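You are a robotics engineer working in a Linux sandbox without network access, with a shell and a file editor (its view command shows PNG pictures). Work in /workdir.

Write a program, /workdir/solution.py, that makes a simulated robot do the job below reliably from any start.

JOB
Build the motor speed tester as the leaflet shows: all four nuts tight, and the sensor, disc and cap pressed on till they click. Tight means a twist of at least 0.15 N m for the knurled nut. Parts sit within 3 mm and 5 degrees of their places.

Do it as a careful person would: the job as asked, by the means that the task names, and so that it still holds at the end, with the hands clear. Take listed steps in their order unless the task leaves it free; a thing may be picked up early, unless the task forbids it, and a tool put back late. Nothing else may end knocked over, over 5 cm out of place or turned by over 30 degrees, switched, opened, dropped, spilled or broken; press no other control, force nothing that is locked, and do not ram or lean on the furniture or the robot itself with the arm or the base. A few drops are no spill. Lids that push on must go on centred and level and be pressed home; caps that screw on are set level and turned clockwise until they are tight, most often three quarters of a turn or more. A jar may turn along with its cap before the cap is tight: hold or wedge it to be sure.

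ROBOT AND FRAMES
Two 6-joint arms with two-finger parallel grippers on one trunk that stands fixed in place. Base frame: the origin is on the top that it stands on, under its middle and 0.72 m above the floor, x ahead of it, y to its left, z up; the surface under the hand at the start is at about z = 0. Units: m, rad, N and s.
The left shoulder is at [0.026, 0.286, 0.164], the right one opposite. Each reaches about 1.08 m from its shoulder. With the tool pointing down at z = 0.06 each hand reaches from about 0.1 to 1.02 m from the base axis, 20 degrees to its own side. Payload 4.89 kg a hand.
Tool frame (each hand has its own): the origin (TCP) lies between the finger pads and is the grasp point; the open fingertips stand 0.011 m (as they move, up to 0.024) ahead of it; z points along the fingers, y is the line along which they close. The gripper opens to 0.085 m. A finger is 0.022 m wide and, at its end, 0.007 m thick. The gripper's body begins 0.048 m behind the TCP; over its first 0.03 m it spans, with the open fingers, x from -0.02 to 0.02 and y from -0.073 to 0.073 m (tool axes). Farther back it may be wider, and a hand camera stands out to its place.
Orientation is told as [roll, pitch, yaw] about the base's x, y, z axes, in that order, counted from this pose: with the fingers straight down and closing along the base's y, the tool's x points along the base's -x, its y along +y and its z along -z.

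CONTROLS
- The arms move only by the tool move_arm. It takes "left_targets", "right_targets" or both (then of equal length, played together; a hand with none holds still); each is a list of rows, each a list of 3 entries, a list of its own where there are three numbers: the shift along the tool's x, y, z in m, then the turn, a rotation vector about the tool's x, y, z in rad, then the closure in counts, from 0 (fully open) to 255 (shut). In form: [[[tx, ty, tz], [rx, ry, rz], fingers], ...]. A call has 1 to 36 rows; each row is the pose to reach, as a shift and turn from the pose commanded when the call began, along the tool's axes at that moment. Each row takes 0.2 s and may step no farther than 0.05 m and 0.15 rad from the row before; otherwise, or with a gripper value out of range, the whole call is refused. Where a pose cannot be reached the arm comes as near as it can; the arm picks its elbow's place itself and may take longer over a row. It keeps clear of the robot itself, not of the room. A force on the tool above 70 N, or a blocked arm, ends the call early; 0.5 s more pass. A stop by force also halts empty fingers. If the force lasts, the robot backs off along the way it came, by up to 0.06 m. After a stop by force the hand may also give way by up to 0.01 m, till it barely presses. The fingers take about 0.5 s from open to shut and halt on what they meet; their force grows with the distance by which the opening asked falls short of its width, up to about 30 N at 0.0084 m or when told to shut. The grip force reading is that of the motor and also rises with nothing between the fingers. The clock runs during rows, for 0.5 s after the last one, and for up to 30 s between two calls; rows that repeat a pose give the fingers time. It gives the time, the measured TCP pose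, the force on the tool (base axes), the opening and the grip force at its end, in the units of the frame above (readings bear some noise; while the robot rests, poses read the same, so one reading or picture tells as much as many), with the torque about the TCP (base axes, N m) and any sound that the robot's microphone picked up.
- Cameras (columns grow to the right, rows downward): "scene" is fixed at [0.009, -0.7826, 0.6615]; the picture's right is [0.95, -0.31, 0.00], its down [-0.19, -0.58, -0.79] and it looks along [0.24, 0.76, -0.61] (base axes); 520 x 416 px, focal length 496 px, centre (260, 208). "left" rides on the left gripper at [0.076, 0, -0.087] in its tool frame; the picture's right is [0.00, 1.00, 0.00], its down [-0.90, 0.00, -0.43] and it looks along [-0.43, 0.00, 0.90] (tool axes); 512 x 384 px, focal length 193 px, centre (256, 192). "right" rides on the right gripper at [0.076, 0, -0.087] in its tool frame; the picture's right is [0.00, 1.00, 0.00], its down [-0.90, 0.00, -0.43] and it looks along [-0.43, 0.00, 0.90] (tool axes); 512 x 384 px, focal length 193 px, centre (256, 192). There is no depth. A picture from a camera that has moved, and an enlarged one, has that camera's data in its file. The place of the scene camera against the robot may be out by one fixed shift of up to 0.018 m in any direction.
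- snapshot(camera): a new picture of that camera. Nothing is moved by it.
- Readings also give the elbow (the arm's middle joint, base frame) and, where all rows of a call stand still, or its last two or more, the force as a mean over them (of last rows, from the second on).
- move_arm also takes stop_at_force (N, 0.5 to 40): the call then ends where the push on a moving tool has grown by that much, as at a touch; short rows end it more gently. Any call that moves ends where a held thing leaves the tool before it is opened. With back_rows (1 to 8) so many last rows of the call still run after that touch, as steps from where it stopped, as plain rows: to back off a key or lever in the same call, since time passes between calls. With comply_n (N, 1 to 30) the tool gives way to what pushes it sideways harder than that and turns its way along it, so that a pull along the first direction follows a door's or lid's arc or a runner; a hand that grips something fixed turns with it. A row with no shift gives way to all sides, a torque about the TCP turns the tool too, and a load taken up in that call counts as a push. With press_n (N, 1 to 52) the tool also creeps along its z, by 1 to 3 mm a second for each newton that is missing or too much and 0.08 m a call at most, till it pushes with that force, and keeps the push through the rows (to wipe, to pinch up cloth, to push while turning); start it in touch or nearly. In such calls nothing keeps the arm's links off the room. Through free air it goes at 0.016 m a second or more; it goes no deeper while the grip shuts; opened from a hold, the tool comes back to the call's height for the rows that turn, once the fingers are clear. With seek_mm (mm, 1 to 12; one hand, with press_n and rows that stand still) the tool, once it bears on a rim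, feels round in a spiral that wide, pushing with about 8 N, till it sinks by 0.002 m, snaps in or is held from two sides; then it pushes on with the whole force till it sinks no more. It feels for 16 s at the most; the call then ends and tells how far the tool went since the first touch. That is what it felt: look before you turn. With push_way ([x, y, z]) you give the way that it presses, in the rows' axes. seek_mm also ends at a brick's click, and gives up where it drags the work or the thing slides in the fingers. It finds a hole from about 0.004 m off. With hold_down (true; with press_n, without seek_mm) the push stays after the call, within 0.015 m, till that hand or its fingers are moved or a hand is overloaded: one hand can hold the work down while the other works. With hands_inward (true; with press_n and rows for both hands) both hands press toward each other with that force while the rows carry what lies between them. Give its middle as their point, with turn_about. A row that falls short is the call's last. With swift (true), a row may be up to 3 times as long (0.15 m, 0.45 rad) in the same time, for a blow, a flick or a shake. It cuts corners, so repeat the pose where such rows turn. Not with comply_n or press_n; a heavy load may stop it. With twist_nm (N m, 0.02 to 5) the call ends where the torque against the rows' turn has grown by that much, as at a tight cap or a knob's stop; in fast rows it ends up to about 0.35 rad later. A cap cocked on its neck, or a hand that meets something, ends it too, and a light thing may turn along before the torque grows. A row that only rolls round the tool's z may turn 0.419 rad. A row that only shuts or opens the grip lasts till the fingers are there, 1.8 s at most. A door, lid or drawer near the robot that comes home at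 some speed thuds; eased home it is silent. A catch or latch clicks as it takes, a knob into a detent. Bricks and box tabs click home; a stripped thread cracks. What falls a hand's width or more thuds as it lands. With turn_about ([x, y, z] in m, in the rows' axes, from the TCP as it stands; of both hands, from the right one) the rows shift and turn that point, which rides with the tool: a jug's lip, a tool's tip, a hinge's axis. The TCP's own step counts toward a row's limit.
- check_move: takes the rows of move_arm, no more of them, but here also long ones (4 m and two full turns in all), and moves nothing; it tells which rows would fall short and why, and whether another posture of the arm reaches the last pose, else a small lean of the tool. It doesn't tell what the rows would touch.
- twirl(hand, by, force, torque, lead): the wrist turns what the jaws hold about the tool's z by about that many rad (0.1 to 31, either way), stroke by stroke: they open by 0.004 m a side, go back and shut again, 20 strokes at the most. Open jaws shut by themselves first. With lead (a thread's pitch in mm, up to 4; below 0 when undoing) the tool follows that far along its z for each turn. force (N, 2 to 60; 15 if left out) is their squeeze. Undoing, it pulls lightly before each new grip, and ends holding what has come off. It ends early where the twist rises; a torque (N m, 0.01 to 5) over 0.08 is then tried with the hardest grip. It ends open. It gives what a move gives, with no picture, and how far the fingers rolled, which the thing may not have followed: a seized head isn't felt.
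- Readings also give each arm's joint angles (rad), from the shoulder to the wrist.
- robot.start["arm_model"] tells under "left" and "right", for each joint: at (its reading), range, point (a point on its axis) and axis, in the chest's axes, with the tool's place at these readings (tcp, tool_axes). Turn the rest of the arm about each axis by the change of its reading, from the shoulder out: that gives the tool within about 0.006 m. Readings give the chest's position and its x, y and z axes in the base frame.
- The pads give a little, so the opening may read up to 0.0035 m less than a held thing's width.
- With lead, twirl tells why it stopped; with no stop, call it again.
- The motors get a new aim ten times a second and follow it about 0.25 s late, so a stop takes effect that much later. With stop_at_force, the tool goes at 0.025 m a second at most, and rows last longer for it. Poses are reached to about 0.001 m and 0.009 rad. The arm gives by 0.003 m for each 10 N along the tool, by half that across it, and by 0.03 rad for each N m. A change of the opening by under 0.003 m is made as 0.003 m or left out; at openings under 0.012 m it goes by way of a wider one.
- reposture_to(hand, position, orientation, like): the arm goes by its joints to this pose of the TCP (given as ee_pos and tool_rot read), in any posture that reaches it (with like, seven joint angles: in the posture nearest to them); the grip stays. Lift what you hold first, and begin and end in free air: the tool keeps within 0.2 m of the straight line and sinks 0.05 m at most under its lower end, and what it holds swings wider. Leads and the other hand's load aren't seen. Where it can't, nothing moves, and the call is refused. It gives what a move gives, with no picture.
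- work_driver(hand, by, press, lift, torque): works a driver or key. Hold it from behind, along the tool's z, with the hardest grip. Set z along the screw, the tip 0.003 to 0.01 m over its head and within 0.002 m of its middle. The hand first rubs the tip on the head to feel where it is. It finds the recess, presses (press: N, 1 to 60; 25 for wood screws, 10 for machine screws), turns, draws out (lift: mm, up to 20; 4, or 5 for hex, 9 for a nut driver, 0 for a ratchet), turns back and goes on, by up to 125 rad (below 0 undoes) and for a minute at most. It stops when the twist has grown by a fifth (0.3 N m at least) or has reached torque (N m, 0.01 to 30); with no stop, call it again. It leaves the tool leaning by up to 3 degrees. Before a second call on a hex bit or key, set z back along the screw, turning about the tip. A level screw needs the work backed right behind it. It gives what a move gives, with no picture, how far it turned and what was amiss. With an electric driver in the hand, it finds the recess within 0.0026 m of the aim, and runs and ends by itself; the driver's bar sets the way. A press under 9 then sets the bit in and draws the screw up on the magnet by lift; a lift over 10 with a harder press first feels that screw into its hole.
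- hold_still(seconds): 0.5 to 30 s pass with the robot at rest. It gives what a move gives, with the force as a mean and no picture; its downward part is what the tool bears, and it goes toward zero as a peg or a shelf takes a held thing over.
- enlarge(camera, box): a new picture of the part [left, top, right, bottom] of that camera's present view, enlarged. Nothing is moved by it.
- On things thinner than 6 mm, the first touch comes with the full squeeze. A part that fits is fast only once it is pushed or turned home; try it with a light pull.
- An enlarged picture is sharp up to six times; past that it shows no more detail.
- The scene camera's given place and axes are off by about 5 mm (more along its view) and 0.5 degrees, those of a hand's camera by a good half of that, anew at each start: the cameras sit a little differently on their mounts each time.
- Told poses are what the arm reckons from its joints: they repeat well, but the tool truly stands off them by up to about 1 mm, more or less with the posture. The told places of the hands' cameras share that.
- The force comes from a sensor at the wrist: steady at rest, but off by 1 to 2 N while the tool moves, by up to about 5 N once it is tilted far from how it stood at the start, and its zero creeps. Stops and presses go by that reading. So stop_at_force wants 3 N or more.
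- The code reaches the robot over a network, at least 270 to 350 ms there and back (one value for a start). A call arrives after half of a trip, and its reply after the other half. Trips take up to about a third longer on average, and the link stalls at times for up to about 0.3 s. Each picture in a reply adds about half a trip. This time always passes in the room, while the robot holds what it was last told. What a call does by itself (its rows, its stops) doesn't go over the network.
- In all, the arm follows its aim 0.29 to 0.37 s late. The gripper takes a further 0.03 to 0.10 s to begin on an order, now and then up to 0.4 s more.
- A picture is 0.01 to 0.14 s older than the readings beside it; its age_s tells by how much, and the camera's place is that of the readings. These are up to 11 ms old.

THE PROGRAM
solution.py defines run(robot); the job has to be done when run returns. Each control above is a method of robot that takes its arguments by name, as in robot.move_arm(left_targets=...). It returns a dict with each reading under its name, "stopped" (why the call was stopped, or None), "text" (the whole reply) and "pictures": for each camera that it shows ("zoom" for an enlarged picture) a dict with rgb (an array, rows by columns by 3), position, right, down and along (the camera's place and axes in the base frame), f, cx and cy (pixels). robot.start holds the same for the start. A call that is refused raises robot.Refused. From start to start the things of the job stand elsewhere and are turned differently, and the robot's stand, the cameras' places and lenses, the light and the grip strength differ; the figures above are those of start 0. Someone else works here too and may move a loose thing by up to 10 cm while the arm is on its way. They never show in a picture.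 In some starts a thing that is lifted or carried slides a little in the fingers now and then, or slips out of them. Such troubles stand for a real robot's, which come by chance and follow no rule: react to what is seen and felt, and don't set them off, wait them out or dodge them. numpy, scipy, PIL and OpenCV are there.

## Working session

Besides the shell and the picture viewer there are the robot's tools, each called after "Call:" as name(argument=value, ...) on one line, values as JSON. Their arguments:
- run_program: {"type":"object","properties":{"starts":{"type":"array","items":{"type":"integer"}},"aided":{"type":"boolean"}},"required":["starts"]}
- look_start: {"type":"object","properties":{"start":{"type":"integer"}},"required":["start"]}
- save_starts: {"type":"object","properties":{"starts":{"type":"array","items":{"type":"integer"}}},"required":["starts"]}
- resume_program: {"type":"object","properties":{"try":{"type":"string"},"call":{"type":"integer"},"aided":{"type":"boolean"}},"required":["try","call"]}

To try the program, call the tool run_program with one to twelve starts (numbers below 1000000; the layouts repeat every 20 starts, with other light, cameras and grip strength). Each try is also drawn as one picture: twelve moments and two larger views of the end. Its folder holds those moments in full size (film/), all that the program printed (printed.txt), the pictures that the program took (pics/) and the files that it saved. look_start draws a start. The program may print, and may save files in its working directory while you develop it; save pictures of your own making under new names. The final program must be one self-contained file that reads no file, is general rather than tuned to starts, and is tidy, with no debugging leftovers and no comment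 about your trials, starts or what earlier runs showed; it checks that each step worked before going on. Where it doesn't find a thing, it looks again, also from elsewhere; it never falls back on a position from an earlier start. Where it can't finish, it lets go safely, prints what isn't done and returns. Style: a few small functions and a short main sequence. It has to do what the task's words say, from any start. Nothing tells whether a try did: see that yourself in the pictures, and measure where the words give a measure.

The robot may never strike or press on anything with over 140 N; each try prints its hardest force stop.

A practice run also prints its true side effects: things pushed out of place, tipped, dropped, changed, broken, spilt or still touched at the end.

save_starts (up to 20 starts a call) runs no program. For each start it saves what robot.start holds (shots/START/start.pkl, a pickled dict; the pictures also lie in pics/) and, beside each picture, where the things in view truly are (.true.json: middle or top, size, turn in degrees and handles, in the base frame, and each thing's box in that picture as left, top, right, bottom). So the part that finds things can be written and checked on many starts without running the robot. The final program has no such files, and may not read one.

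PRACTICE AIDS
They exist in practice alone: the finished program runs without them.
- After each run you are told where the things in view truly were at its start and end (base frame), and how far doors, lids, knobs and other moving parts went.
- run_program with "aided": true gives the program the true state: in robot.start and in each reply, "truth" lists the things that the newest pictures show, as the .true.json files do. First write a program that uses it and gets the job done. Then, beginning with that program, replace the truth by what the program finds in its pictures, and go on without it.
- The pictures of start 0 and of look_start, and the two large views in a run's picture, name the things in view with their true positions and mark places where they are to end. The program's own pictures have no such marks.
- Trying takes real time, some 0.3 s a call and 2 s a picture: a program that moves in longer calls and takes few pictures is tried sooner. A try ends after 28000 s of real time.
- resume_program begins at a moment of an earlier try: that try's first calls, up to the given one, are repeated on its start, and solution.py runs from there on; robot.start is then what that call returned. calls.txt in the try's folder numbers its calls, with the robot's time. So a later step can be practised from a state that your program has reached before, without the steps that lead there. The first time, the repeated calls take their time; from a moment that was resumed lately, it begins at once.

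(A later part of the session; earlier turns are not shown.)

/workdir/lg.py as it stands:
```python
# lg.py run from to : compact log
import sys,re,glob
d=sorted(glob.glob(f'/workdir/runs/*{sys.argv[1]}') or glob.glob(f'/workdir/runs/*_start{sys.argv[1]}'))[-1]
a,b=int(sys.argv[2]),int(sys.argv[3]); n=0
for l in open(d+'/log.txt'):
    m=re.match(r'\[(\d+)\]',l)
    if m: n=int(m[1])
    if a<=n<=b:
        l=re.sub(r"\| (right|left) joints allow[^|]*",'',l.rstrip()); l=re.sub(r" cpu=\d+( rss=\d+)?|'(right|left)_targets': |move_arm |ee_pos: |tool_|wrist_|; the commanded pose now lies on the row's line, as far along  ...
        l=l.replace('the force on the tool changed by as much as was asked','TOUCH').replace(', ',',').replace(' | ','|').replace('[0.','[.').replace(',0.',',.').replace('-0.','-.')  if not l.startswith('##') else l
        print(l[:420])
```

Call:
run_program(starts=[81,65,66,70,92,74,79,60,69,77])

```text
start 81: the program ran to its end; ended at 1590 s after 440 calls; force stops 0; side effects: none; picture: runs/022_start81/film.png
truly, at the start (base frame, m): steel base middle [0.265, 0.457, 0.06], turned -16.0 degrees; square post middle [0.383, 0.703, 0.053], turned -121.0 degrees; square post middle [0.42, 0.68, 0.053], turned -121.0 degrees; square post middle [0.36, 0.665, 0.053], turned -121.0 degrees; square post middle [0.397, 0.642, 0.053], turned -121.0 degrees; top plate middle [0.474, 0.412, 0.019], turned 87.0 degrees; test motor middle [0.315, 0.205, 0.059], turned -12.0 degrees; speed sensor middle [0.261, 0.275, 0.01], turned 178.0 degrees; striped disc middle [0.349, 0.309, 0.009], turned -91.0 degrees; shaft cap middle [0.387, 0.209, 0.01], turned -166.0 degrees; knurled nut middle [0.19, 0.669, 0.007], turned -8.0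 degrees; knurled nut middle [0.215, 0.766, 0.007], turned 110.0 degrees; knurled nut middle [0.218, 0.602, 0.007], turned 34.0 degrees; knurled nut middle [0.309, 0.564, 0.007], turned -15.0 degrees; fuse middle [0.491, 0.092, 0.016], turned -90.0 degrees; fuse middle [0.455, 0.092, 0.016], turned -90.0 degrees
truly, at the end (base frame, m): steel base middle [0.314, 0.511, 0.06], turned -71.0 degrees; square post middle [0.363, 0.443, 0.059], turned -161.0 degrees; square post middle [0.317, 0.427, 0.059], turned -70.0 degrees; square post middle [0.31, 0.594, 0.059], turned -159.0 degrees; square post middle [0.263, 0.578, 0.059], turned -161.0 degrees; top plate middle [0.313, 0.51, 0.111], turned 109.0 degrees; speed sensor middle [0.326, 0.474, 0.115], turned -70.0 degrees; striped disc middle [0.313, 0.511, 0.138], turned 109.0 degrees; shaft cap middle [0.313, 0.511, 0.157], turned -41.0 degrees; knurled nut middle [0.264, 0.578, 0.119], turned 172.0 degrees; knurled nut middle [0.317, 0.427, 0.119], turned 90.0 degrees; knurled nut middle [0.311, 0.595, 0.119], turned 156.0 degrees; knurled nut middle [0.364, 0.443, 0.119], turned -122.0 degrees; peg board middle [0.39, 0.672, 0.013], turned -122.0 degrees; plate rest middle [0.486, 0.443, 0.006], turned -82.0 degrees; speed tester leaflet middle [0.639, 0.564, 0.133], turned -90.0 degrees
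While at the post: the part slipped out of the fingers.
While at the nut: the part slipped out of the fingers.
The tester is built.

start 65: the program ran to its end; ended at 1354 s after 373 calls; force stops 0; side effects: none; picture: runs/022_start65/film.png
truly, at the start (base frame, m): steel base middle [0.331, 0.467, 0.06], turned -96.0 degrees; square post middle [0.373, 0.762, 0.053], turned -108.0 degrees; square post middle [0.415, 0.748, 0.053], turned -108.0 degrees; square post middle [0.359, 0.72, 0.053], turned -108.0 degrees; square post middle [0.401, 0.707, 0.053], turned -108.0 degrees; top plate middle [0.461, 0.528, 0.019], turned 90.0 degrees; test motor middle [0.477, 0.275, 0.059], turned -148.0 degrees; speed sensor middle [0.172, 0.385, 0.01], turned 153.0 degrees; striped disc middle [0.367, 0.253, 0.009], turned 84.0 degrees; knurled nut middle [0.172, 0.584, 0.007], turned -107.0 degrees; knurled nut middle [0.451, 0.649, 0.007], turned -157.0 degrees; knurled nut middle [0.296, 0.632, 0.007], turned 56.0 degrees; knurled nut middle [0.244, 0.602, 0.007], turned 38.0 degrees; control board leaflet middle [0.626, -0.09, 0.133], turned -90.0 degrees; fuse middle [0.491, 0.092, 0.016], turned -90.0 degrees; fuse middle [0.455, 0.092, 0.016], turned -90.0 degrees
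truly, at the end (base frame, m): steel base middle [0.343, 0.464, 0.06], turned -87.0 degrees; square post middle [0.314, 0.542, 0.059], turned -87.0 degrees; square post middle [0.364, 0.545, 0.059], turned -87.0 degrees; square post middle [0.322, 0.382, 0.059], turned -177.0 degrees; square post middle [0.372, 0.385, 0.059], turned -177.0 degrees; top plate middle [0.342, 0.464, 0.111], turned 93.0 degrees; test motor middle [0.342, 0.464, 0.102], turned 93.0 degrees; speed sensor middle [0.172, 0.385, 0.01], turned 153.0 degrees; striped disc middle [0.367, 0.253, 0.009], turned 84.0 degrees; shaft cap middle [0.189, 0.316, 0.01], turned -67.0 degrees; knurled nut middle [0.314, 0.543, 0.119], turned -133.0 degrees; knurled nut middle [0.364, 0.545, 0.119], turned 103.0 degrees; knurled nut middle [0.372, 0.385, 0.119], turned -2.0 degrees; knurled nut middle [0.322, 0.383, 0.119], turned -55.0 degrees; plate rest middle [0.48, 0.502, 0.006], turned -84.0 degrees; speed tester leaflet middle [0.626, 0.5, 0.133], turned -90.0 degrees
While at the sensor: the sensor can't be reached.
While at the sensor: the sensor can't be reached.
While at the sensor: the sensor can't be reached.
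While at the sensor: the sensor can't be reached.
Not fitted: sensor, disc, cap

start 66: the program ran to its end; ended at 467 s after 215 calls; force stops 0; side effects: none; picture: runs/022_start66/film.png
truly, at the start (base frame, m): steel base middle [0.296, 0.517, 0.06], turned -84.0 degrees; square post middle [0.38, 0.755, 0.053], turned -97.0 degrees; square post middle [0.423, 0.749, 0.053], turned -97.0 degrees; square post middle [0.374, 0.712, 0.053], turned -97.0 degrees; square post middle [0.418, 0.706, 0.053], turned -97.0 degrees; top plate middle [0.142, 0.728, 0.008], turned 102.0 degrees; test motor middle [0.379, 0.325, 0.059], turned 82.0 degrees; speed sensor middle [0.168, 0.311, 0.01], turned 68.0 degrees; striped disc middle [0.27, 0.312, 0.009], turned -89.0 degrees; shaft cap middle [0.199, 0.415, 0.01], turned 96.0 degrees; knurled nut middle [0.311, 0.847, 0.007], turned -35.0 degrees; knurled nut middle [0.369, 0.837, 0.007], turned -90.0 degrees; knurled nut middle [0.421, 0.642, 0.007], turned -138.0 degrees; knurled nut middle [0.321, 0.708, 0.007], turned 135.0 degrees; control board leaflet middle [0.576, -0.04, 0.133], turned -90.0 degrees; fuse middle [0.441, 0.142, 0.016], turned -90.0 degrees
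truly, at the end (base frame, m): steel base middle [0.317, 0.521, 0.06], turned -69.0 degrees; square post middle [0.266, 0.587, 0.059], turned -70.0 degrees; square post middle [0.312, 0.604, 0.059], turned -89.0 degrees; square post middle [0.322, 0.437, 0.059], turned -160.0 degrees; square post middle [0.369, 0.455, 0.059], turned -159.0 degrees; top plate middle [0.364, 0.642, 0.014], turned -11.0 degrees; test motor middle [0.379, 0.325, 0.059], turned 82.0 degrees; speed sensor middle [0.168, 0.311, 0.01], turned 68.0 degrees; striped disc middle [0.27, 0.312, 0.009], turned -89.0 degrees; shaft cap middle [0.199, 0.415, 0.01], turned 96.0 degrees; knurled nut middle [0.311, 0.847, 0.007], turned -35.0 degrees; knurled nut middle [0.369, 0.837, 0.007], turned -90.0 degrees; knurled nut middle [0.421, 0.641, 0.008], turned -149.0 degrees; knurled nut middle [0.321, 0.708, 0.007], turned 135.0 degrees; speed tester leaflet middle [0.569, 0.582, 0.133], turned -90.0 degrees; plate rest middle [0.42, 0.55, 0.006], turned -90.0 degrees
While at the top plate: the top plate is no longer there.
While at the top plate: there is no room to put the top plate down.
While at the top plate: there is no room to put the top plate down.
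While at the top plate: the part slipped out of the fingers.
Not fitted: top plate, nut, nut, nut, nut, motor, sensor, disc, cap

start 70: the program ran to its end; ended at 1500 s after 422 calls; force stops 0; side effects: none; picture: runs/022_start70/film.png
truly, at the start (base frame, m): steel base middle [0.316, 0.502, 0.06], turned 51.0 degrees; square post middle [0.352, 0.698, 0.053], turned -100.0 degrees; square post middle [0.395, 0.69, 0.053], turned -100.0 degrees; square post middle [0.344, 0.655, 0.053], turned -100.0 degrees; square post middle [0.387, 0.647, 0.053], turned -100.0 degrees; top plate middle [0.471, 0.444, 0.02], turned -91.0 degrees; test motor middle [0.234, 0.337, 0.059], turned 102.0 degrees; speed sensor middle [0.33, 0.205, 0.01], turned 88.0 degrees; striped disc middle [0.436, 0.257, 0.009], turned -15.0 degrees; knurled nut middle [0.22, 0.709, 0.007], turned -135.0 degrees; knurled nut middle [0.493, 0.673, 0.007], turned -6.0 degrees; knurled nut middle [0.227, 0.817, 0.007], turned 132.0 degrees; knurled nut middle [0.17, 0.515, 0.007], turned 180.0 degrees; speed tester leaflet middle [0.63, 0.537, 0.133], turned -93.0 degrees; fuse middle [0.455, 0.092, 0.016], turned -90.0 degrees; fuse middle [0.491, 0.092, 0.016], turned -90.0 degrees
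truly, at the end (base frame, m): steel base middle [0.358, 0.482, 0.06], turned 83.0 degrees; square post middle [0.343, 0.564, 0.059], turned -97.0 degrees; square post middle [0.391, 0.558, 0.059], turned -97.0 degrees; square post middle [0.324, 0.405, 0.059], turned 173.0 degrees; square post middle [0.373, 0.399, 0.059], turned -97.0 degrees; top plate middle [0.358, 0.481, 0.111], turned -97.0 degrees; test motor middle [0.358, 0.481, 0.102], turned -97.0 degrees; speed sensor middle [0.363, 0.52, 0.115], turned -97.0 degrees; striped disc middle [0.358, 0.481, 0.138], turned -97.0 degrees; shaft cap middle [0.358, 0.481, 0.157], turned 26.0 degrees; knurled nut middle [0.342, 0.564, 0.119], turned 178.0 degrees; knurled nut middle [0.392, 0.558, 0.119], turned 6.0 degrees; knurled nut middle [0.373, 0.399, 0.119], turned 63.0 degrees; knurled nut middle [0.323, 0.405, 0.119], turned 43.0 degrees; plate rest middle [0.471, 0.444, 0.006], turned -91.0 degrees; speed tester leaflet middle [0.63, 0.537, 0.133], turned -93.0 degrees
While at the nut: the fingers did not close on the nut.
The tester is built.

start 92: the program ran to its end; ended at 1344 s after 386 calls; force stops 0; side effects: none; picture: runs/022_start92/film.png
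truly, at the start (base frame, m): steel base middle [0.365, 0.519, 0.06], turned -85.0 degrees; square post middle [0.398, 0.733, 0.053], turned -64.0 degrees; square post middle [0.438, 0.753, 0.053], turned -64.0 degrees; square post middle [0.418, 0.694, 0.053], turned -64.0 degrees; square post middle [0.457, 0.713, 0.053], turned -64.0 degrees; top plate middle [0.468, 0.485, 0.02], turned -90.0 degrees; test motor middle [0.236, 0.357, 0.059], turned 161.0 degrees; speed sensor middle [0.326, 0.333, 0.01], turned 128.0 degrees; striped disc middle [0.075, 0.293, 0.009], turned 87.0 degrees; shaft cap middle [0.389, 0.297, 0.01], turned 149.0 degrees; knurled nut middle [0.25, 0.56, 0.007], turned -100.0 degrees; knurled nut middle [0.226, 0.459, 0.007], turned 27.0 degrees; knurled nut middle [0.312, 0.688, 0.007], turned 119.0 degrees; knurled nut middle [0.197, 0.592, 0.007], turned -129.0 degrees; fuse middle [0.455, 0.092, 0.016], turned -90.0 degrees; fuse middle [0.491, 0.092, 0.016], turned -90.0 degrees
truly, at the end (base frame, m): steel base middle [0.365, 0.518, 0.06], turned -84.0 degrees; square post middle [0.348, 0.435, 0.059], turned -84.0 degrees; square post middle [0.331, 0.595, 0.059], turned -85.0 degrees; square post middle [0.398, 0.442, 0.059], turned -174.0 degrees; square post middle [0.382, 0.6, 0.059], turned -174.0 degrees; top plate middle [0.365, 0.518, 0.111], turned -84.0 degrees; test motor middle [0.401, 0.364, 0.02], turned 98.0 degrees; speed sensor middle [0.326, 0.333, 0.01], turned 128.0 degrees; striped disc middle [0.075, 0.293, 0.009], turned 87.0 degrees; shaft cap middle [0.389, 0.297, 0.01], turned 149.0 degrees; knurled nut middle [0.348, 0.436, 0.119], turned 169.0 degrees; knurled nut middle [0.398, 0.441, 0.119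], turned 57.0 degrees; knurled nut middle [0.381, 0.6, 0.119], turned 75.0 degrees; knurled nut middle [0.332, 0.595, 0.119], turned -123.0 degrees; relay middle [0.419, 0.138, 0.013], turned -90.0 degrees; fuse middle [0.455, 0.092, 0.016], turned -90.0 degrees
While at the motor: the part slipped out of the fingers.
While at the motor: the part is not where it was.
While at the motor: the part is not where it was.
While at the motor: the part is not where it was.
Not fitted: motor, sensor, disc, cap

start 74: the program ran to its end; ended at 1333 s after 368 calls; force stops 0; side effects: none; picture: runs/022_start74/film.png
truly, at the start (base frame, m): steel base middle [0.353, 0.487, 0.06], turned 87.0 degrees; square post middle [0.394, 0.741, 0.053], turned -109.0 degrees; square post middle [0.435, 0.727, 0.053], turned -109.0 degrees; square post middle [0.379, 0.7, 0.053], turned -109.0 degrees; square post middle [0.421, 0.685, 0.053], turned -109.0 degrees; top plate middle [0.465, 0.516, 0.02], turned -87.0 degrees; test motor middle [0.31, 0.202, 0.059], turned 175.0 degrees; striped disc middle [0.284, 0.302, 0.009], turned -98.0 degrees; shaft cap middle [0.377, 0.237, 0.01], turned -87.0 degrees; knurled nut middle [0.243, 0.487, 0.007], turned 48.0 degrees; knurled nut middle [0.327, 0.732, 0.007], turned 62.0 degrees; knurled nut middle [0.568, 0.807, 0.007], turned 62.0 degrees; knurled nut middle [0.211, 0.555, 0.007], turned 33.0 degrees; fuse middle [0.491, 0.092, 0.016], turned -90.0 degrees; fuse middle [0.455, 0.092, 0.016], turned -90.0 degrees; fuse block middle [0.473, 0.092, 0.005], turned -90.0 degrees
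truly, at the end (base frame, m): steel base middle [0.35, 0.486, 0.06], turned 87.0 degrees; square post middle [0.33, 0.567, 0.059], turned 177.0 degrees; square post middle [0.379, 0.565, 0.059], turned -93.0 degrees; square post middle [0.321, 0.407, 0.059], turned 178.0 degrees; square post middle [0.371, 0.405, 0.059], turned 177.0 degrees; top plate middle [0.35, 0.487, 0.111], turned -93.0 degrees; speed sensor middle [0.352, 0.525, 0.115], turned -93.0 degrees; striped disc middle [0.35, 0.487, 0.138], turned -93.0 degrees; shaft cap middle [0.35, 0.487, 0.157], turned -45.0 degrees; knurled nut middle [0.321, 0.407, 0.119], turned 47.0 degrees; knurled nut middle [0.379, 0.565, 0.119], turned 92.0 degrees; knurled nut middle [0.329, 0.567, 0.119], turned 15.0 degrees; knurled nut middle [0.371, 0.405, 0.119], turned -12.0 degrees; plate rest middle [0.465, 0.516, 0.006], turned -87.0 degrees; speed tester leaflet middle [0.622, 0.488, 0.133], turned -91.0 degrees; peg board middle [0.407, 0.713, 0.013], turned -109.0 degrees
The tester is built.

start 79: the program ran to its end; ended at 1460 s after 433 calls; force stops 0; side effects: none; picture: runs/022_start79/film.png
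truly, at the start (base frame, m): steel base middle [0.341, 0.613, 0.06], turned -100.0 degrees; square post middle [0.367, 0.86, 0.053], turned -120.0 degrees; square post middle [0.406, 0.838, 0.053], turned -120.0 degrees; square post middle [0.346, 0.822, 0.053], turned -120.0 degrees; square post middle [0.384, 0.8, 0.053], turned -120.0 degrees; top plate middle [0.469, 0.609, 0.02], turned -90.0 degrees; test motor middle [0.23, 0.389, 0.059], turned -152.0 degrees; speed sensor middle [0.321, 0.424, 0.01], turned -177.0 degrees; striped disc middle [0.406, 0.411, 0.009], turned 166.0 degrees; shaft cap middle [0.365, 0.313, 0.01], turned -84.0 degrees; knurled nut middle [0.275, 0.749, 0.007], turned 166.0 degrees; knurled nut middle [0.232, 0.803, 0.007], turned -16.0 degrees; knurled nut middle [0.235, 0.652, 0.007], turned -18.0 degrees; knurled nut middle [0.191, 0.507, 0.007], turned 109.0 degrees; control board leaflet middle [0.626, 0.01, 0.133], turned -90.0 degrees; fuse middle [0.491, 0.192, 0.016], turned -90.0 degrees
truly, at the end (base frame, m): steel base middle [0.34, 0.612, 0.06], turned -100.0 degrees; square post middle [0.33, 0.695, 0.059], turned 79.0 degrees; square post middle [0.379, 0.686, 0.059], turned 169.0 degrees; square post middle [0.301, 0.537, 0.059], turned 170.0 degrees; square post middle [0.349, 0.528, 0.059], turned 80.0 degrees; top plate middle [0.34, 0.612, 0.111], turned -101.0 degrees; test motor middle [0.34, 0.612, 0.102], turned -101.0 degrees; speed sensor middle [0.347, 0.65, 0.115], turned -102.0 degrees; striped disc middle [0.34, 0.612, 0.138], turned -100.0 degrees; shaft cap middle [0.34, 0.612, 0.157], turned -94.0 degrees; knurled nut middle [0.301, 0.538, 0.119], turned 100.0 degrees; knurled nut middle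 [0.35, 0.529, 0.119], turned -98.0 degrees; knurled nut middle [0.329, 0.695, 0.119], turned 8.0 degrees; knurled nut middle [0.379, 0.686, 0.119], turned -6.0 degrees; plate rest middle [0.469, 0.609, 0.006], turned -90.0 degrees; peg board middle [0.375, 0.83, 0.013], turned -120.0 degrees
While at the nut: the part slipped out of the fingers.
While at the nut: the nut is no longer there.
The tester is built.

start 60: the program ran to its end; ended at 422 s after 202 calls; force stops 0; side effects: none; picture: runs/022_start60/film.png
truly, at the start (base frame, m): steel base middle [0.167, 0.124, 0.06], turned 106.0 degrees; square post middle [0.356, 0.036, 0.053], turned -89.0 degrees; square post middle [0.4, 0.038, 0.053], turned -89.0 degrees; square post middle [0.357, -0.008, 0.053], turned -89.0 degrees; square post middle [0.401, -0.006, 0.053], turned -89.0 degrees; top plate middle [0.485, 0.184, 0.008], turned -5.0 degrees; test motor middle [0.377, -0.212, 0.059], turned 37.0 degrees; speed sensor middle [0.494, -0.361, 0.01], turned -110.0 degrees; striped disc middle [0.33, -0.347, 0.009], turned -29.0 degrees; shaft cap middle [0.15, -0.287, 0.01], turned -91.0 degrees; knurled nut middle [0.353, 0.202, 0.007], turned 56.0 degrees; knurled nut middle [0.156, -0.156, 0.007], turned 149.0 degrees; knurled nut middle [0.203, -0.023, 0.007], turned -130.0 degrees; knurled nut middle [0.338, 0.149, 0.007], turned 88.0 degrees; speed tester leaflet middle [0.626, -0.1, 0.133], turned -90.0 degrees; relay middle [0.419, -0.462, 0.013], turned -90.0 degrees
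truly, at the end (base frame, m): steel base middle [0.167, 0.124, 0.06], turned 106.0 degrees; square post middle [0.165, 0.039, 0.059], turned -74.0 degrees; square post middle [0.121, 0.194, 0.059], turned -164.0 degrees; square post middle [0.213, 0.054, 0.059], turned -74.0 degrees; square post middle [0.169, 0.208, 0.059], turned -164.0 degrees; top plate middle [0.485, 0.184, 0.008], turned -5.0 degrees; test motor middle [0.377, -0.212, 0.059], turned 37.0 degrees; speed sensor middle [0.494, -0.361, 0.01], turned -110.0 degrees; knurled nut middle [0.353, 0.202, 0.007], turned 56.0 degrees; knurled nut middle [0.338, 0.149, 0.007], turned 88.0 degrees; orange banana plug middle [0.279, 0.305, 0.006], turned -90.0 degrees; orange banana plug middle [0.279, 0.335, 0.006], turned -90.0 degrees; green banana plug middle [0.279, 0.369, 0.006], turned -90.0 degrees; green banana plug middle [0.279, 0.399, 0.006], turned -90.0 degrees; orange patch lead middle [0.396, 0.32, 0.002]; green patch lead middle [0.371, 0.384, 0.003]
While at the post: the post does not sit true.
While at the post: the post does not sit true.
While at the post: the post does not sit true.
While at the post: the post does not sit true.
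Not fitted: post, top plate, nut, nut, nut, nut, motor, sensor, disc, cap

start 69: the program ran to its end; ended at 1285 s after 350 calls; force stops 0; side effects: none; picture: runs/022_start69/film.png
truly, at the start (base frame, m): steel base middle [0.351, -0.13, 0.06], turned -74.0 degrees; square post middle [0.396, 0.112, 0.053], turned -58.0 degrees; square post middle [0.434, 0.135, 0.053], turned -58.0 degrees; square post middle [0.42, 0.075, 0.053], turned -58.0 degrees; square post middle [0.457, 0.098, 0.053], turned -58.0 degrees; top plate middle [0.418, 0.248, 0.008], turned 172.0 degrees; test motor middle [0.522, -0.387, 0.059], turned -129.0 degrees; speed sensor middle [0.437, -0.293, 0.01], turned 171.0 degrees; striped disc middle [0.267, -0.381, 0.009], turned 169.0 degrees; shaft cap middle [0.167, -0.276, 0.01], turned 20.0 degrees; knurled nut middle [0.224, -0.01, 0.007], turned -174.0 degrees; knurled nut middle [0.332, 0.076, 0.007], turned 119.0 degrees; knurled nut middle [0.476, 0.192, 0.007], turned 65.0 degrees; knurled nut middle [0.226, -0.165, 0.007], turned 91.0 degrees; fuse middle [0.491, -0.508, 0.016], turned -90.0 degrees; fuse middle [0.455, -0.508, 0.016], turned -90.0 degrees
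truly, at the end (base frame, m): steel base middle [0.349, -0.13, 0.06], turned -74.0 degrees; square post middle [0.347, -0.214, 0.059], turned -74.0 degrees; square post middle [0.303, -0.061, 0.059], turned -164.0 degrees; square post middle [0.395, -0.2, 0.059], turned -74.0 degrees; square post middle [0.352, -0.046, 0.059], turned -164.0 degrees; top plate middle [0.35, -0.13, 0.111], turned -74.0 degrees; test motor middle [0.349, -0.13, 0.102], turned -74.0 degrees; speed sensor middle [0.339, -0.092, 0.115], turned -73.0 degrees; striped disc middle [0.349, -0.13, 0.138], turned -74.0 degrees; shaft cap middle [0.349, -0.13, 0.157], turned -114.0 degrees; knurled nut middle [0.347, -0.214, 0.119], turned 161.0 degrees; knurled nut middle [0.351, -0.046, 0.119], turned 79.0 degrees; knurled nut middle [0.303, -0.06, 0.119], turned 55.0 degrees; knurled nut middle [0.395, -0.2, 0.119], turned 53.0 degrees; plate rest middle [0.47, -0.1, 0.006], turned -90.0 degrees; speed tester leaflet middle [0.626, -0.106, 0.133], turned -87.0 degrees
The tester is built.

start 77: the program ran to its end; ended at 1308 s after 365 calls; force stops 0; side effects: none; picture: runs/022_start77/film.png
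truly, at the start (base frame, m): steel base middle [0.313, -0.152, 0.06], turned 174.0 degrees; square post middle [0.389, 0.042, 0.053], turned -82.0 degrees; square post middle [0.432, 0.049, 0.053], turned -82.0 degrees; square post middle [0.395, -0.001, 0.053], turned -82.0 degrees; square post middle [0.439, 0.005, 0.053], turned -82.0 degrees; top plate middle [0.188, 0.037, 0.008], turned -87.0 degrees; test motor middle [0.406, -0.284, 0.059], turned 95.0 degrees; speed sensor middle [0.412, -0.36, 0.01], turned 132.0 degrees; striped disc middle [0.246, -0.342, 0.009], turned 142.0 degrees; shaft cap middle [0.477, -0.337, 0.01], turned -167.0 degrees; knurled nut middle [0.216, 0.144, 0.007], turned -176.0 degrees; knurled nut middle [0.156, -0.123, 0.007], turned -9.0 degrees; knurled nut middle [0.188, 0.03, 0.007], turned -106.0 degrees; knurled nut middle [0.318, -0.052, 0.007], turned 27.0 degrees; speed tester leaflet middle [0.622, -0.135, 0.133], turned -88.0 degrees; plate rest middle [0.47, -0.1, 0.006], turned -90.0 degrees
truly, at the end (base frame, m): steel base middle [0.311, -0.155, 0.06], turned 174.0 degrees; square post middle [0.388, -0.188, 0.059], turned -7.0 degrees; square post middle [0.229, -0.171, 0.059], turned -97.0 degrees; square post middle [0.394, -0.138, 0.059], turned -97.0 degrees; square post middle [0.235, -0.121, 0.059], turned -97.0 degrees; top plate middle [0.311, -0.155, 0.111], turned 174.0 degrees; test motor middle [0.311, -0.155, 0.102], turned 174.0 degrees; speed sensor middle [0.35, -0.16, 0.115], turned 174.0 degrees; striped disc middle [0.311, -0.155, 0.138], turned 173.0 degrees; shaft cap middle [0.311, -0.155, 0.157], turned -144.0 degrees; knurled nut middle [0.229, -0.17, 0.119], turned 158.0 degrees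; knurled nut middle [0.235, -0.121, 0.119], turned 10.0 degrees; knurled nut middle [0.388, -0.188, 0.119], turned 151.0 degrees; knurled nut middle [0.394, -0.139, 0.119], turned 86.0 degrees; plate rest middle [0.47, -0.1, 0.006], turned -90.0 degrees; peg board middle [0.414, 0.024, 0.013], turned -82.0 degrees
While at the nut: the fingers did not close on the nut.
The tester is built.
```

```bash
cd /workdir; for s in 81 65 66 70 92 74 79 60 69 77; do echo "== $s $(grep -o 'rss=[0-9]*' runs/022_start$s/log.txt | tail -1) $(stat -c %y runs/022_start$s/log.txt | cut -c12-19)"; grep -n 'left the tool\|FAILED' runs/022_start$s/log.txt | cut -c1-330 | sed 's/ee_pos/p/;s/| tool_rot[^|]*//;s/| wrist_torque[^|]*//' ; done
```

```text
== 81 rss=268 16:24:47
251:    time: 278.3 | p: [0.4191, 0.6799, 0.1252] | force: [0.1, 0.5, -0.7] | opening: 0.0 | grip_force: 23.1 | left joints allow a turn about the tool's z of: [1.571, -4.538] | stopped in row 2 (left hand): the held thing left the tool; the commanded p
252:## FAILED the part slipped out of the fingers
637:    time: 1156.0 | p: [0.3889, 0.5649, 0.0525] | force: [-0.3, -0.3, -0.4] | opening: 0.0 | grip_force: 24.8 | left joints allow a turn about the tool's z of: [5.061, -0.873] | stopped in row 2 (left hand): the held thing left the tool; the commanded p
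638:## FAILED the part slipped out of the fingers
== 65 rss=265 16:17:58
638:## FAILED the sensor can't be reached
683:## FAILED the sensor can't be reached
728:## FAILED the sensor can't be reached
773:## FAILED the sensor can't be reached
== 66 rss=267 15:49:02
307:## FAILED the top plate is no longer there
377:## FAILED there is no room to put the top plate down
403:## FAILED there is no room to put the top plate down
425:    time: 460.3 | p: [0.3476, 0.6307, 0.2577] | force: [-0.6, 0.5, 0.5] | opening: 0.0 | grip_force: 21.2 | left joints allow a turn about the tool's z of: [2.618, -3.491] | heard: thud | stopped in row 6 (left hand): the held thing left the tool; the 
426:## FAILED the part slipped out of the fingers
== 70 rss=280 16:20:06
385:## FAILED the fingers did not close on the nut
== 92 rss=268 16:17:33
660:    time: 1176.3 | p: [0.4411, 0.3616, 0.262] | force: [0.8, 0.4, -0.2] | opening: 0.0 | grip_force: 31.4 | left joints allow a turn about the tool's z of: [4.712, -1.222] | heard: thud | stopped in row 6 (left hand): the held thing left the tool; the c
661:## FAILED the part slipped out of the fingers
706:## FAILED the part is not where it was
751:## FAILED the part is not where it was
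796:## FAILED the part is not where it was
== 74 rss=235 16:18:30
== 79 rss=274 16:20:16
418:    time: 565.5 | p: [0.2734, 0.7483, 0.0514] | force: [0.0, -0.4, 0.6] | opening: 0.0 | grip_force: 30.3 | left joints allow a turn about the tool's z of: [3.142, -2.793] | stopped in row 1 (left hand): the held thing left the tool; the commanded pose i
419:## FAILED the part slipped out of the fingers
494:## FAILED the nut is no longer there
== 60 rss=270 15:48:27
221:## FAILED the post does not sit true
282:## FAILED the post does not sit true
343:## FAILED the post does not sit true
404:## FAILED the post does not sit true
== 69 rss=239 16:16:48
== 77 rss=269 16:16:21
412:## FAILED the fingers did not close on the nut
```

```bash
cd /workdir && echo ==92; python3 lg.py 022_start92 309 330 | cut -c1-330; echo ==66;  python3 lg.py 022_start66 150 215 | grep -v '^\[.*snapshot\|look_round' | cut -c1-260 | grep -v '^    time.*opening: 0.0[2-9].*grip_force: 0.[01]$'
```

```text
==92
[309] {2 rows last [.0,.0,-.025] [-.0,.0,.0] 255,stop_at_force: 15} <fetch/pick/straight>
    time: 1172.9|[.4661,.3112,.1384]|rot: [-.002,.002,1.565]|force: [.7,.4,-3.0]|torque: [-.06,.09,.01]|opening: 0.0096|grip_force: 38.7 
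[310] {3 rows last [.0,-.0,-.055] [-.0,-.0,-.0] 255} <fetch/pick/straight>
    time: 1174.4|[.4655,.311,.1934]|rot: [.0,.002,1.565]|force: [.8,.5,-3.3]|torque: [-.1,.13,.03]|opening: 0.0096|grip_force: 39.1 
[311] {16 rows last [-.2063,.103,-.069] [.0,-.0,-1.676] 255} <line_up/go/travel>
    time: 1176.3|[.4411,.3616,.262]|rot: [.0,.007,1.984]|force: [.8,.4,-.2]|torque: [-.08,.12,.06]|opening: 0.0|grip_force: 31.4|heard: thud|stopped in row 6: the held thing left the tool; the commanded pose is now the measured one
## FAILED the part slipped out of the fingers
[312] {2 rows last [-.0,.0,.0] [-.0,-.0,.0] 231} <back_off/let_go/set_fingers>
    time: 1178.4|[.441,.3616,.262]|rot: [.0,.003,1.984]|force: [1.2,.4,-.4]|mean force: [1.1,.39,-.43]|torque: [-.07,.17,.06]|opening: 0.008|grip_force: 0.0 
[313] {3 rows last [.0,.0,-.06] [.0,.0,.0] 231,stop_at_force: 20} <back_off/let_go/straight>
    time: 1181.9|[.4404,.3613,.3221]|rot: [.0,.003,1.984]|force: [.7,.9,-1.1]|torque: [-.15,.1,.04]|opening: 0.008|grip_force: 0.1 
[314] {17 rows last [.0478,.2004,.0412] [-.183,.115,1.977] 231} <look_round/go/travel>
    time: 1186.3|[.2767,.2374,.2811]|rot: [-.004,.182,.0]|force: [1.4,1.3,-.6]|torque: [-.2,.22,.08]|opening: 0.008|grip_force: 0.0 
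[315] snapshot {camera: left} <take_stock/look_round/look>
[316] {7 rows last [-.2164,-.0,-.0393] [-.001,-.001,-.0] 231} <look_round/go/travel>
    time: 1189.8|[.4968,.2375,.2809]|rot: [-.004,.182,.002]|force: [.3,.8,-.6]|torque: [-.16,.04,.06]|opening: 0.008|grip_force: 0.0 
[317] snapshot {camera: left} <take_stock/look_round/look>
[318] {8 rows last [-.0001,.2899,-.0002] [-.001,-.0,.001] 231} <look_round/go/travel>
    time: 1193.5|[.4967,.5279,.2805]|rot: [-.005,.182,.002]|force: [.7,.5,-.4]|torque: [-.1,.1,.06]|opening: 0.008|grip_force: 0.1 
[319] snapshot {camera: left} <take_stock/look_round/look>
[320] {8 rows last [.2165,-.0001,.0392] [-.001,-.0,.0] 231} <look_round/go/travel>
    time: 1197.3|[.2763,.527,.2805]|rot: [.002,.18,.002]|force: [1.1,.9,-.9]|torque: [-.13,.18,.08]|opening: 0.008|grip_force: 0.1 
[321] snapshot {camera: left} <take_stock/look_round/look>
[322] {11 rows last [-.2167,.29,-.0395] [-.0,.0,.0] 231} <look_round/go/travel>
    time: 1201.7|[.4968,.8178,.2814]|rot: [.0,.181,.002]|force: [.6,.5,-.4]|torque: [-.11,.08,.06]|opening: 0.008|grip_force: 0.0 
[323] snapshot {camera: left} <take_stock/look_round/look>
[324] {7 rows last [.2165,-.0001,.0397] [.001,.0,.0] 231} <look_round/go/travel>
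    time: 1205.4|[.2763,.8174,.2806]|rot: [.002,.18,.002]|force: [1.4,.7,-.7]|torque: [-.11,.17,.09]|opening: 0.008|grip_force: 0.0 
[325] snapshot {camera: left} <take_stock/look_round/look>
[326] {8 rows last [-.1345,-.2599,.0234] [.071,-.171,-.783] 231} <inspect/go/travel>
    time: 1210.5|[.4043,.5575,.2336]|rot: [.0,.003,.785]|force: [.4,1.0,-.8]|torque: [-.18,.05,.04]|opening: 0.008|grip_force: 0.1 
[327] enlarge {camera: left,box: [144,0,358,216]} <inspect/spot/look>
## M inspect [327] <top plate [365.0, 517.5, 103.4] yaw-84.1 tilt0.0 s0.99> d [0.4, -0.1, -0.3] [0.0, 0.0, 0.0]
## STOCK peg b(428,722)0.78 motor(472,116)0.31 senso(326,332)0.69 disc(76,292)0.65 cap(388,298)0.87
## STEP 10 motor after call 327 t 1210.5
[328] {2 rows last [-.0059,-.0003,.0213] [.0,-.0,-.0] 231} <inspect/go/travel>
    time: 1214.2|[.409,.5623,.2124]|rot: [-.002,.0,.785]|force: [.7,.9,-.6]|torque: [-.17,.08,.07]|opening: 0.008|grip_force: 0.0 
[329] enlarge {camera: left,box: [199,43,318,173]} <inspect/spot/look>
## M inspect [329] <motor [366.1, 518.4, 32.8] yaw-82.4 tilt0.0 s0.08> d [-0.8, 1.1, -9.6] [0.0, 0.0, 1.7]
[330] {16 rows last [.1168,.0495,-.0] [-.0,.0,-1.833] 231} <inspect/go/travel>
    time: 1219.1|[.2916,.5136,.2128]|rot: [.003,.002,2.616]|force: [.8,.9,-.5]|torque: [-.15,.11,.02]|opening: 0.008|grip_force: 0.0 
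==66
    time: 334.7|[.2766,.2833,.2812]|rot: [-.002,.178,.001]|force: [-1.0,.1,-.4]|torque: [.03,-.15,.0]|opening: 0.0807|grip_force: 0.1 
    time: 338.4|[.4972,.2828,.2807]|rot: [-.004,.18,.002]|force: [-1.3,.0,.1]|torque: [.01,-.19,-.01]|opening: 0.0807|grip_force: 0.0 
    time: 342.4|[.4965,.5725,.2806]|rot: [-.004,.178,.002]|force: [-1.3,-.2,-1.0]|torque: [.04,-.15,-.01]|opening: 0.0803|grip_force: 0.1 
    time: 346.2|[.2763,.572,.2808]|rot: [.0,.18,.002]|force: [-.6,.3,-.3]|torque: [.0,-.07,.03]|opening: 0.0803|grip_force: 0.1 
    time: 350.7|[.4969,.8624,.2805]|rot: [.0,.183,.002]|force: [-1.3,-.1,-.1]|torque: [.03,-.19,-.01]|opening: 0.0803|grip_force: 0.0 
    time: 354.7|[.2772,.8627,.2808]|rot: [.0,.182,.002]|force: [-1.4,.4,.3]|torque: [.01,-.2,.01]|opening: 0.0803|grip_force: 0.1 
[162] {9 rows last [-.0833,-.3026,.0177] [.071,-.171,-.784] 14} <inspect/go/travel>
    time: 360.1|[.3552,.5594,.2487]|rot: [.002,-.004,.786]|force: [-1.0,.8,.0]|torque: [-.1,-.11,.0]|opening: 0.0807|grip_force: 0.1 
[163] enlarge {camera: left,box: [164,46,345,184]} <inspect/spot/look>
## M inspect [163] <base [317.1, 521.2, -0.2] yaw110.8 tilt0.0 s0.97> d [-0.1, -0.0, 0.2] [0.0, 0.0, -0.0]
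## STOCK peg b(398,731)0.85 top p(106,649)0.88 nut(420,643)0.91 nut(370,837)0.90 nut(312,847)0.89 nut(322,709)0.89 motor(380,325)0.67 senso(168,311)0.68 disc(270,313)0.52 cap(200,415)0.83
[164] {3 rows last [-.0,-.0001,-.0001] [.0,.0,-.0] 14} <turned_posts/go/travel>
    time: 366.8|[.3553,.5595,.2487]|rot: [.002,-.004,.783]|force: [-1.0,.8,.0]|torque: [-.09,-.13,.0]|opening: 0.0807|grip_force: 0.1 
[165] enlarge {camera: left,box: [164,46,345,184]} <follow_tester/spot/look>
## M follow_tester [165] <base [317.1, 521.3, -0.2] yaw110.8 tilt0.0 s0.96> d [0.1, -0.1, 0.1] [0.0, 0.0, -0.0]
[166] enlarge {camera: left,box: [137,80,222,144]} <turned_posts/spot/look>
## M turned_posts [166] <post [368.7, 455.2, 13.8] yaw20.8 tilt0.0 s0.96> d [0.1, 0.2, 0.0] [0.0, 0.0, -0.1]
[167] enlarge {camera: left,box: [150,30,235,94]} <turned_posts/spot/look>
## M turned_posts [167] <post [322.1, 437.4, 13.8] yaw20.3 tilt0.0 s0.98> d [0.3, 0.2, 0.0] [0.0, 0.0, -0.5]
[168] enlarge {camera: left,box: [264,137,349,201]} <turned_posts/spot/look>
## M turned_posts [168] <post [312.2, 604.8, 13.8] yaw110.4 tilt0.0 s0.98> d [-0.1, -0.0, 0.0] [0.0, 0.0, -0.2]
[169] enlarge {camera: left,box: [286,99,372,163]} <turned_posts/spot/look>
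## M turned_posts [169] <post [265.5, 587.1, 13.8] yaw110.6 tilt0.0 s1.00> d [0.1, 0.2, 0.0] [0.0, 0.0, 0.3]
## STEP 5 top plate after call 169 t 366.8
[170] {2 rows last [-.0016,.0,.0148] [.0,.0,-.0] 14} <inspect/go/travel>
    time: 371.1|[.3568,.5604,.2337]|rot: [.002,-.004,.783]|force: [-.9,.9,.9]|torque: [-.12,-.12,.01]|opening: 0.0803|grip_force: 0.1 
[171] enlarge {camera: left,box: [143,21,367,199]} <inspect/spot/look>
## M inspect [171] <top plate [311.1, 521.5, 98.5] yaw110.8 tilt0.0 s0.43> d [2.3, 5.5, -5.3] [0.0, 0.0, -0.0]
[172] {16 rows last [.1089,.0436,-.0001] [-.0,.0,-1.833] 14} <inspect/go/travel>
    time: 376.0|[.2485,.5149,.2339]|rot: [-.002,-.002,2.62]|force: [-.4,.7,.3]|torque: [-.07,-.03,.0]|opening: 0.0807|grip_force: 0.1 
[173] enlarge {camera: left,box: [131,0,321,233]} <inspect/spot/look>
## M inspect [173] <top plate [314.1, 514.3, 98.4] yaw110.8 tilt0.0 s0.49> d [-5.5, 5.3, -5.5] [0.0, 0.0, -0.0]
[174] {7 rows last [-.2354,-.0707,.0609] [-.0,.0,.523] 14} <inspect/go/travel>
    time: 379.2|[.0799,.6938,.1732]|rot: [-.004,.004,2.098]|force: [-.1,-.1,.2]|torque: [.05,.0,-.02]|opening: 0.0807|grip_force: 0.0 
[175] enlarge {camera: left,box: [201,7,327,206]} <inspect/spot/look>
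## M inspect [175] <top plate [105.4, 650.0, -0.8] yaw102.2 tilt0.1 s1.00> d [1.1, 0.3, -0.8] [0.1, 0.1, -0.3]
## KEY top plate [0.92, -0.01]
[176] {6 rows last [.0239,-.0087,.0358] [-.04,.249,.308] 39} <grasp/go/travel>
    time: 382.2|[.0995,.6769,.1372]|rot: [.0,.249,1.782]|force: [-.5,1.9,.1]|torque: [-.23,-.08,.02]|opening: 0.0724|grip_force: 0.1 
[177] {3 rows last [-.0001,-.0001,.075] [-.0,.0,.0] 39} <pick/grasp/straight>
    time: 383.8|[.1038,.6589,.0649]|rot: [.0,.249,1.782]|force: [-.9,1.6,.6]|torque: [-.19,-.11,.03]|opening: 0.0724|grip_force: 0.0 
[178] enlarge {camera: left,box: [193,72,320,319]} <grasp/spot/look>
## M grasp [178] <top plate [105.7, 650.1, -0.8] yaw102.2 tilt0.1 s1.00> d [0.0, -0.3, 0.0] [-0.0, 0.0, -0.0]
[179] {2 rows last [-.0,-.0002,.01] [-.0,.0,.0] 39} <pick/grasp/straight>
    time: 385.9|[.1049,.657,.055]|rot: [.0,.249,1.782]|force: [-1.2,1.2,.5]|torque: [-.14,-.16,.05]|opening: 0.0724|grip_force: 0.0 
[180] {2 rows last [.0001,.0001,.035] [-.0,.0,-.0] 39,stop_at_force: 6} <pick/grasp/straight>
    time: 388.5|[.1063,.648,.0218]|rot: [.0,.249,1.782]|force: [-.3,2.1,.1]|torque: [-.25,-.03,.02]|opening: 0.0724|grip_force: 0.0 
[181] {2 rows last [-.0,.0,-.0] [.0,-.0,.0] 255} <pick/grasp/set_fingers>
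    time: 390.1|[.1063,.6479,.0219]|rot: [.002,.248,1.782]|force: [.4,1.3,3.8]|mean force: [-.35,1.61,1.2]|torque: [-.43,.07,.0]|opening: 0.0581|grip_force: 33.0 
[182] {2 rows last [.0062,.0,-.0242] [-.0,.0,-.0] 255,stop_at_force: 15} <move_aside/pick/straight>
    time: 392.3|[.1061,.6477,.0462]|rot: [.002,.248,1.782]|force: [-.3,1.3,-2.1]|torque: [-.16,-.05,.03]|opening: 0.0581|grip_force: 32.0 
[183] {3 rows last [-.0001,-.0,-.05] [.0,.0,-.0] 255} <move_aside/pick/straight>
    time: 394.0|[.104,.6602,.0948]|rot: [.002,.249,1.782]|force: [-.8,1.7,-2.5]|torque: [-.21,-.11,.02]|opening: 0.0581|grip_force: 32.9 
## FAILED there is no room to put the top plate down
[184] {2 rows last [.0099,.0001,-.0387] [.0,.0,-.0] 255,stop_at_force: 12} <get_ready/back_off/straight>
    time: 396.8|[.104,.66,.1346]|rot: [.002,.248,1.782]|force: [-1.3,1.8,-1.7]|torque: [-.23,-.18,.03]|opening: 0.0581|grip_force: 32.8 
    time: 402.1|[.291,.2601,.2808]|rot: [-.005,.182,.002]|force: [-.6,1.1,-1.9]|torque: [-.14,-.07,.01]|opening: 0.0581|grip_force: 33.4 
    time: 405.6|[.5108,.2594,.2806]|rot: [-.005,.18,.004]|force: [-1.2,1.2,-1.4]|torque: [-.18,-.19,.04]|opening: 0.0581|grip_force: 32.5 
    time: 409.5|[.5103,.5496,.2808]|rot: [-.005,.18,.004]|force: [-.7,.0,-2.4]|torque: [.02,-.07,.0]|opening: 0.0581|grip_force: 32.9 
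    time: 413.1|[.2911,.5487,.2805]|rot: [.0,.18,-.006]|force: [-.6,1.4,-2.3]|torque: [-.17,-.09,.02]|opening: 0.0581|grip_force: 32.5 
    time: 417.4|[.5113,.84,.28]|rot: [.0,.178,-.005]|force: [-.7,.5,-2.1]|torque: [-.06,-.08,.02]|opening: 0.0581|grip_force: 33.4 
    time: 421.4|[.2907,.8392,.2803]|rot: [.0,.18,-.003]|force: [-.2,.4,-2.6]|torque: [-.05,-.01,.02]|opening: 0.0581|grip_force: 32.8 
[197] {8 rows last [-.0694,-.2795,.0199] [.07,-.171,-.783] 255} <inspect/go/travel>
    time: 426.7|[.3557,.5599,.249]|rot: [.0,.004,.785]|force: [-.9,.8,-2.6]|torque: [-.1,-.12,.02]|opening: 0.0581|grip_force: 32.5 
[198] enlarge {camera: left,box: [164,47,345,184]} <inspect/spot/look>
## M inspect [198] <base [317.1, 521.3, -0.2] yaw110.8 tilt0.0 s0.87> d [-0.0, -0.0, -0.0] [0.0, 0.0, 0.0]
## STOCK peg b(398,731)0.84 nut(322,709)0.90 nut(420,643)0.90 nut(370,837)0.89 nut(312,847)0.89 motor(380,325)0.52 senso(340,-33)0.33 disc(270,313)0.60 cap(200,413)0.80
## FAILED there is no room to put the top plate down
[199] {2 rows last [.0,-.0,-.04] [.0,-.0,-.0] 255,stop_at_force: 12} <get_ready/back_off/straight>
    time: 432.2|[.3556,.56,.2891]|rot: [.002,.004,.785]|force: [-1.0,.3,-2.9]|torque: [-.03,-.12,-.02]|opening: 0.0581|grip_force: 32.3 
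    time: 435.1|[.3282,.2322,.2808]|rot: [.002,.185,.0]|force: [-1.2,1.0,-2.7]|torque: [-.13,-.15,.02]|opening: 0.0581|grip_force: 32.4 
    time: 438.5|[.5492,.2324,.2803]|rot: [.002,.185,.0]|force: [-1.6,-.1,-2.3]|torque: [.02,-.22,-.03]|opening: 0.0581|grip_force: 32.5 
    time: 443.1|[.5489,.5224,.2816]|rot: [.002,.175,.002]|force: [-1.1,-.2,-.7]|torque: [.04,-.25,-.03]|opening: 0.0581|grip_force: 32.4 
    time: 446.8|[.3287,.5224,.2798]|rot: [.002,.178,.002]|force: [-.3,.3,-2.0]|torque: [.01,-.05,.01]|opening: 0.0581|grip_force: 32.8 
    time: 451.9|[.5489,.8127,.2816]|rot: [.002,.175,.002]|force: [-1.3,.2,-.1]|torque: [-.08,-.29,.0]|opening: 0.0581|grip_force: 32.5 
    time: 455.7|[.3287,.8119,.2807]|rot: [.002,.178,.002]|force: [-.9,.6,-2.0]|torque: [-.05,-.12,.03]|opening: 0.0581|grip_force: 32.9 
[212] {8 rows last [-.0319,-.2525,.0267] [.071,-.17,-.783] 255} <inspect/go/travel>
    time: 460.3|[.3476,.6307,.2577]|rot: [.03,.042,.564]|force: [-.6,.5,.5]|torque: [-.06,-.08,.0]|opening: 0.0|grip_force: 21.2|heard: thud|stopped in row 6: the held thing left the tool; the commanded pose is now the measured one
## FAILED the part slipped out of the fingers
[213] {2 rows last [-.0,.0,-.0] [.0,.0,-.0] 231} <back_off/let_go/set_fingers>
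    time: 461.9|[.3476,.6307,.2576]|rot: [.03,.042,.564]|force: [-.7,.9,.3]|mean force: [-.74,.78,.2]|torque: [-.12,-.09,.0]|opening: 0.0079|grip_force: 0.1 
[214] {3 rows last [-.0,.0,-.06] [.0,.0,-.0] 231,stop_at_force: 20} <back_off/let_go/straight>
    time: 465.5|[.3507,.6304,.3175]|rot: [.03,.042,.564]|force: [-.7,1.2,-.1]|torque: [-.15,-.1,.02]|opening: 0.0079|grip_force: 0.0 
[215] {2 rows last [-.0,.0,-.0] [.0,-.0,.0] 231} <withdraw/straight>
    time: 466.9|[.3507,.6305,.3174]|rot: [.03,.042,.564]|force: [-.6,1.0,-.2]|mean force: [-.62,1.09,-.32]|torque: [-.13,-.09,.01]|opening: 0.0079|grip_force: 0.1 
```

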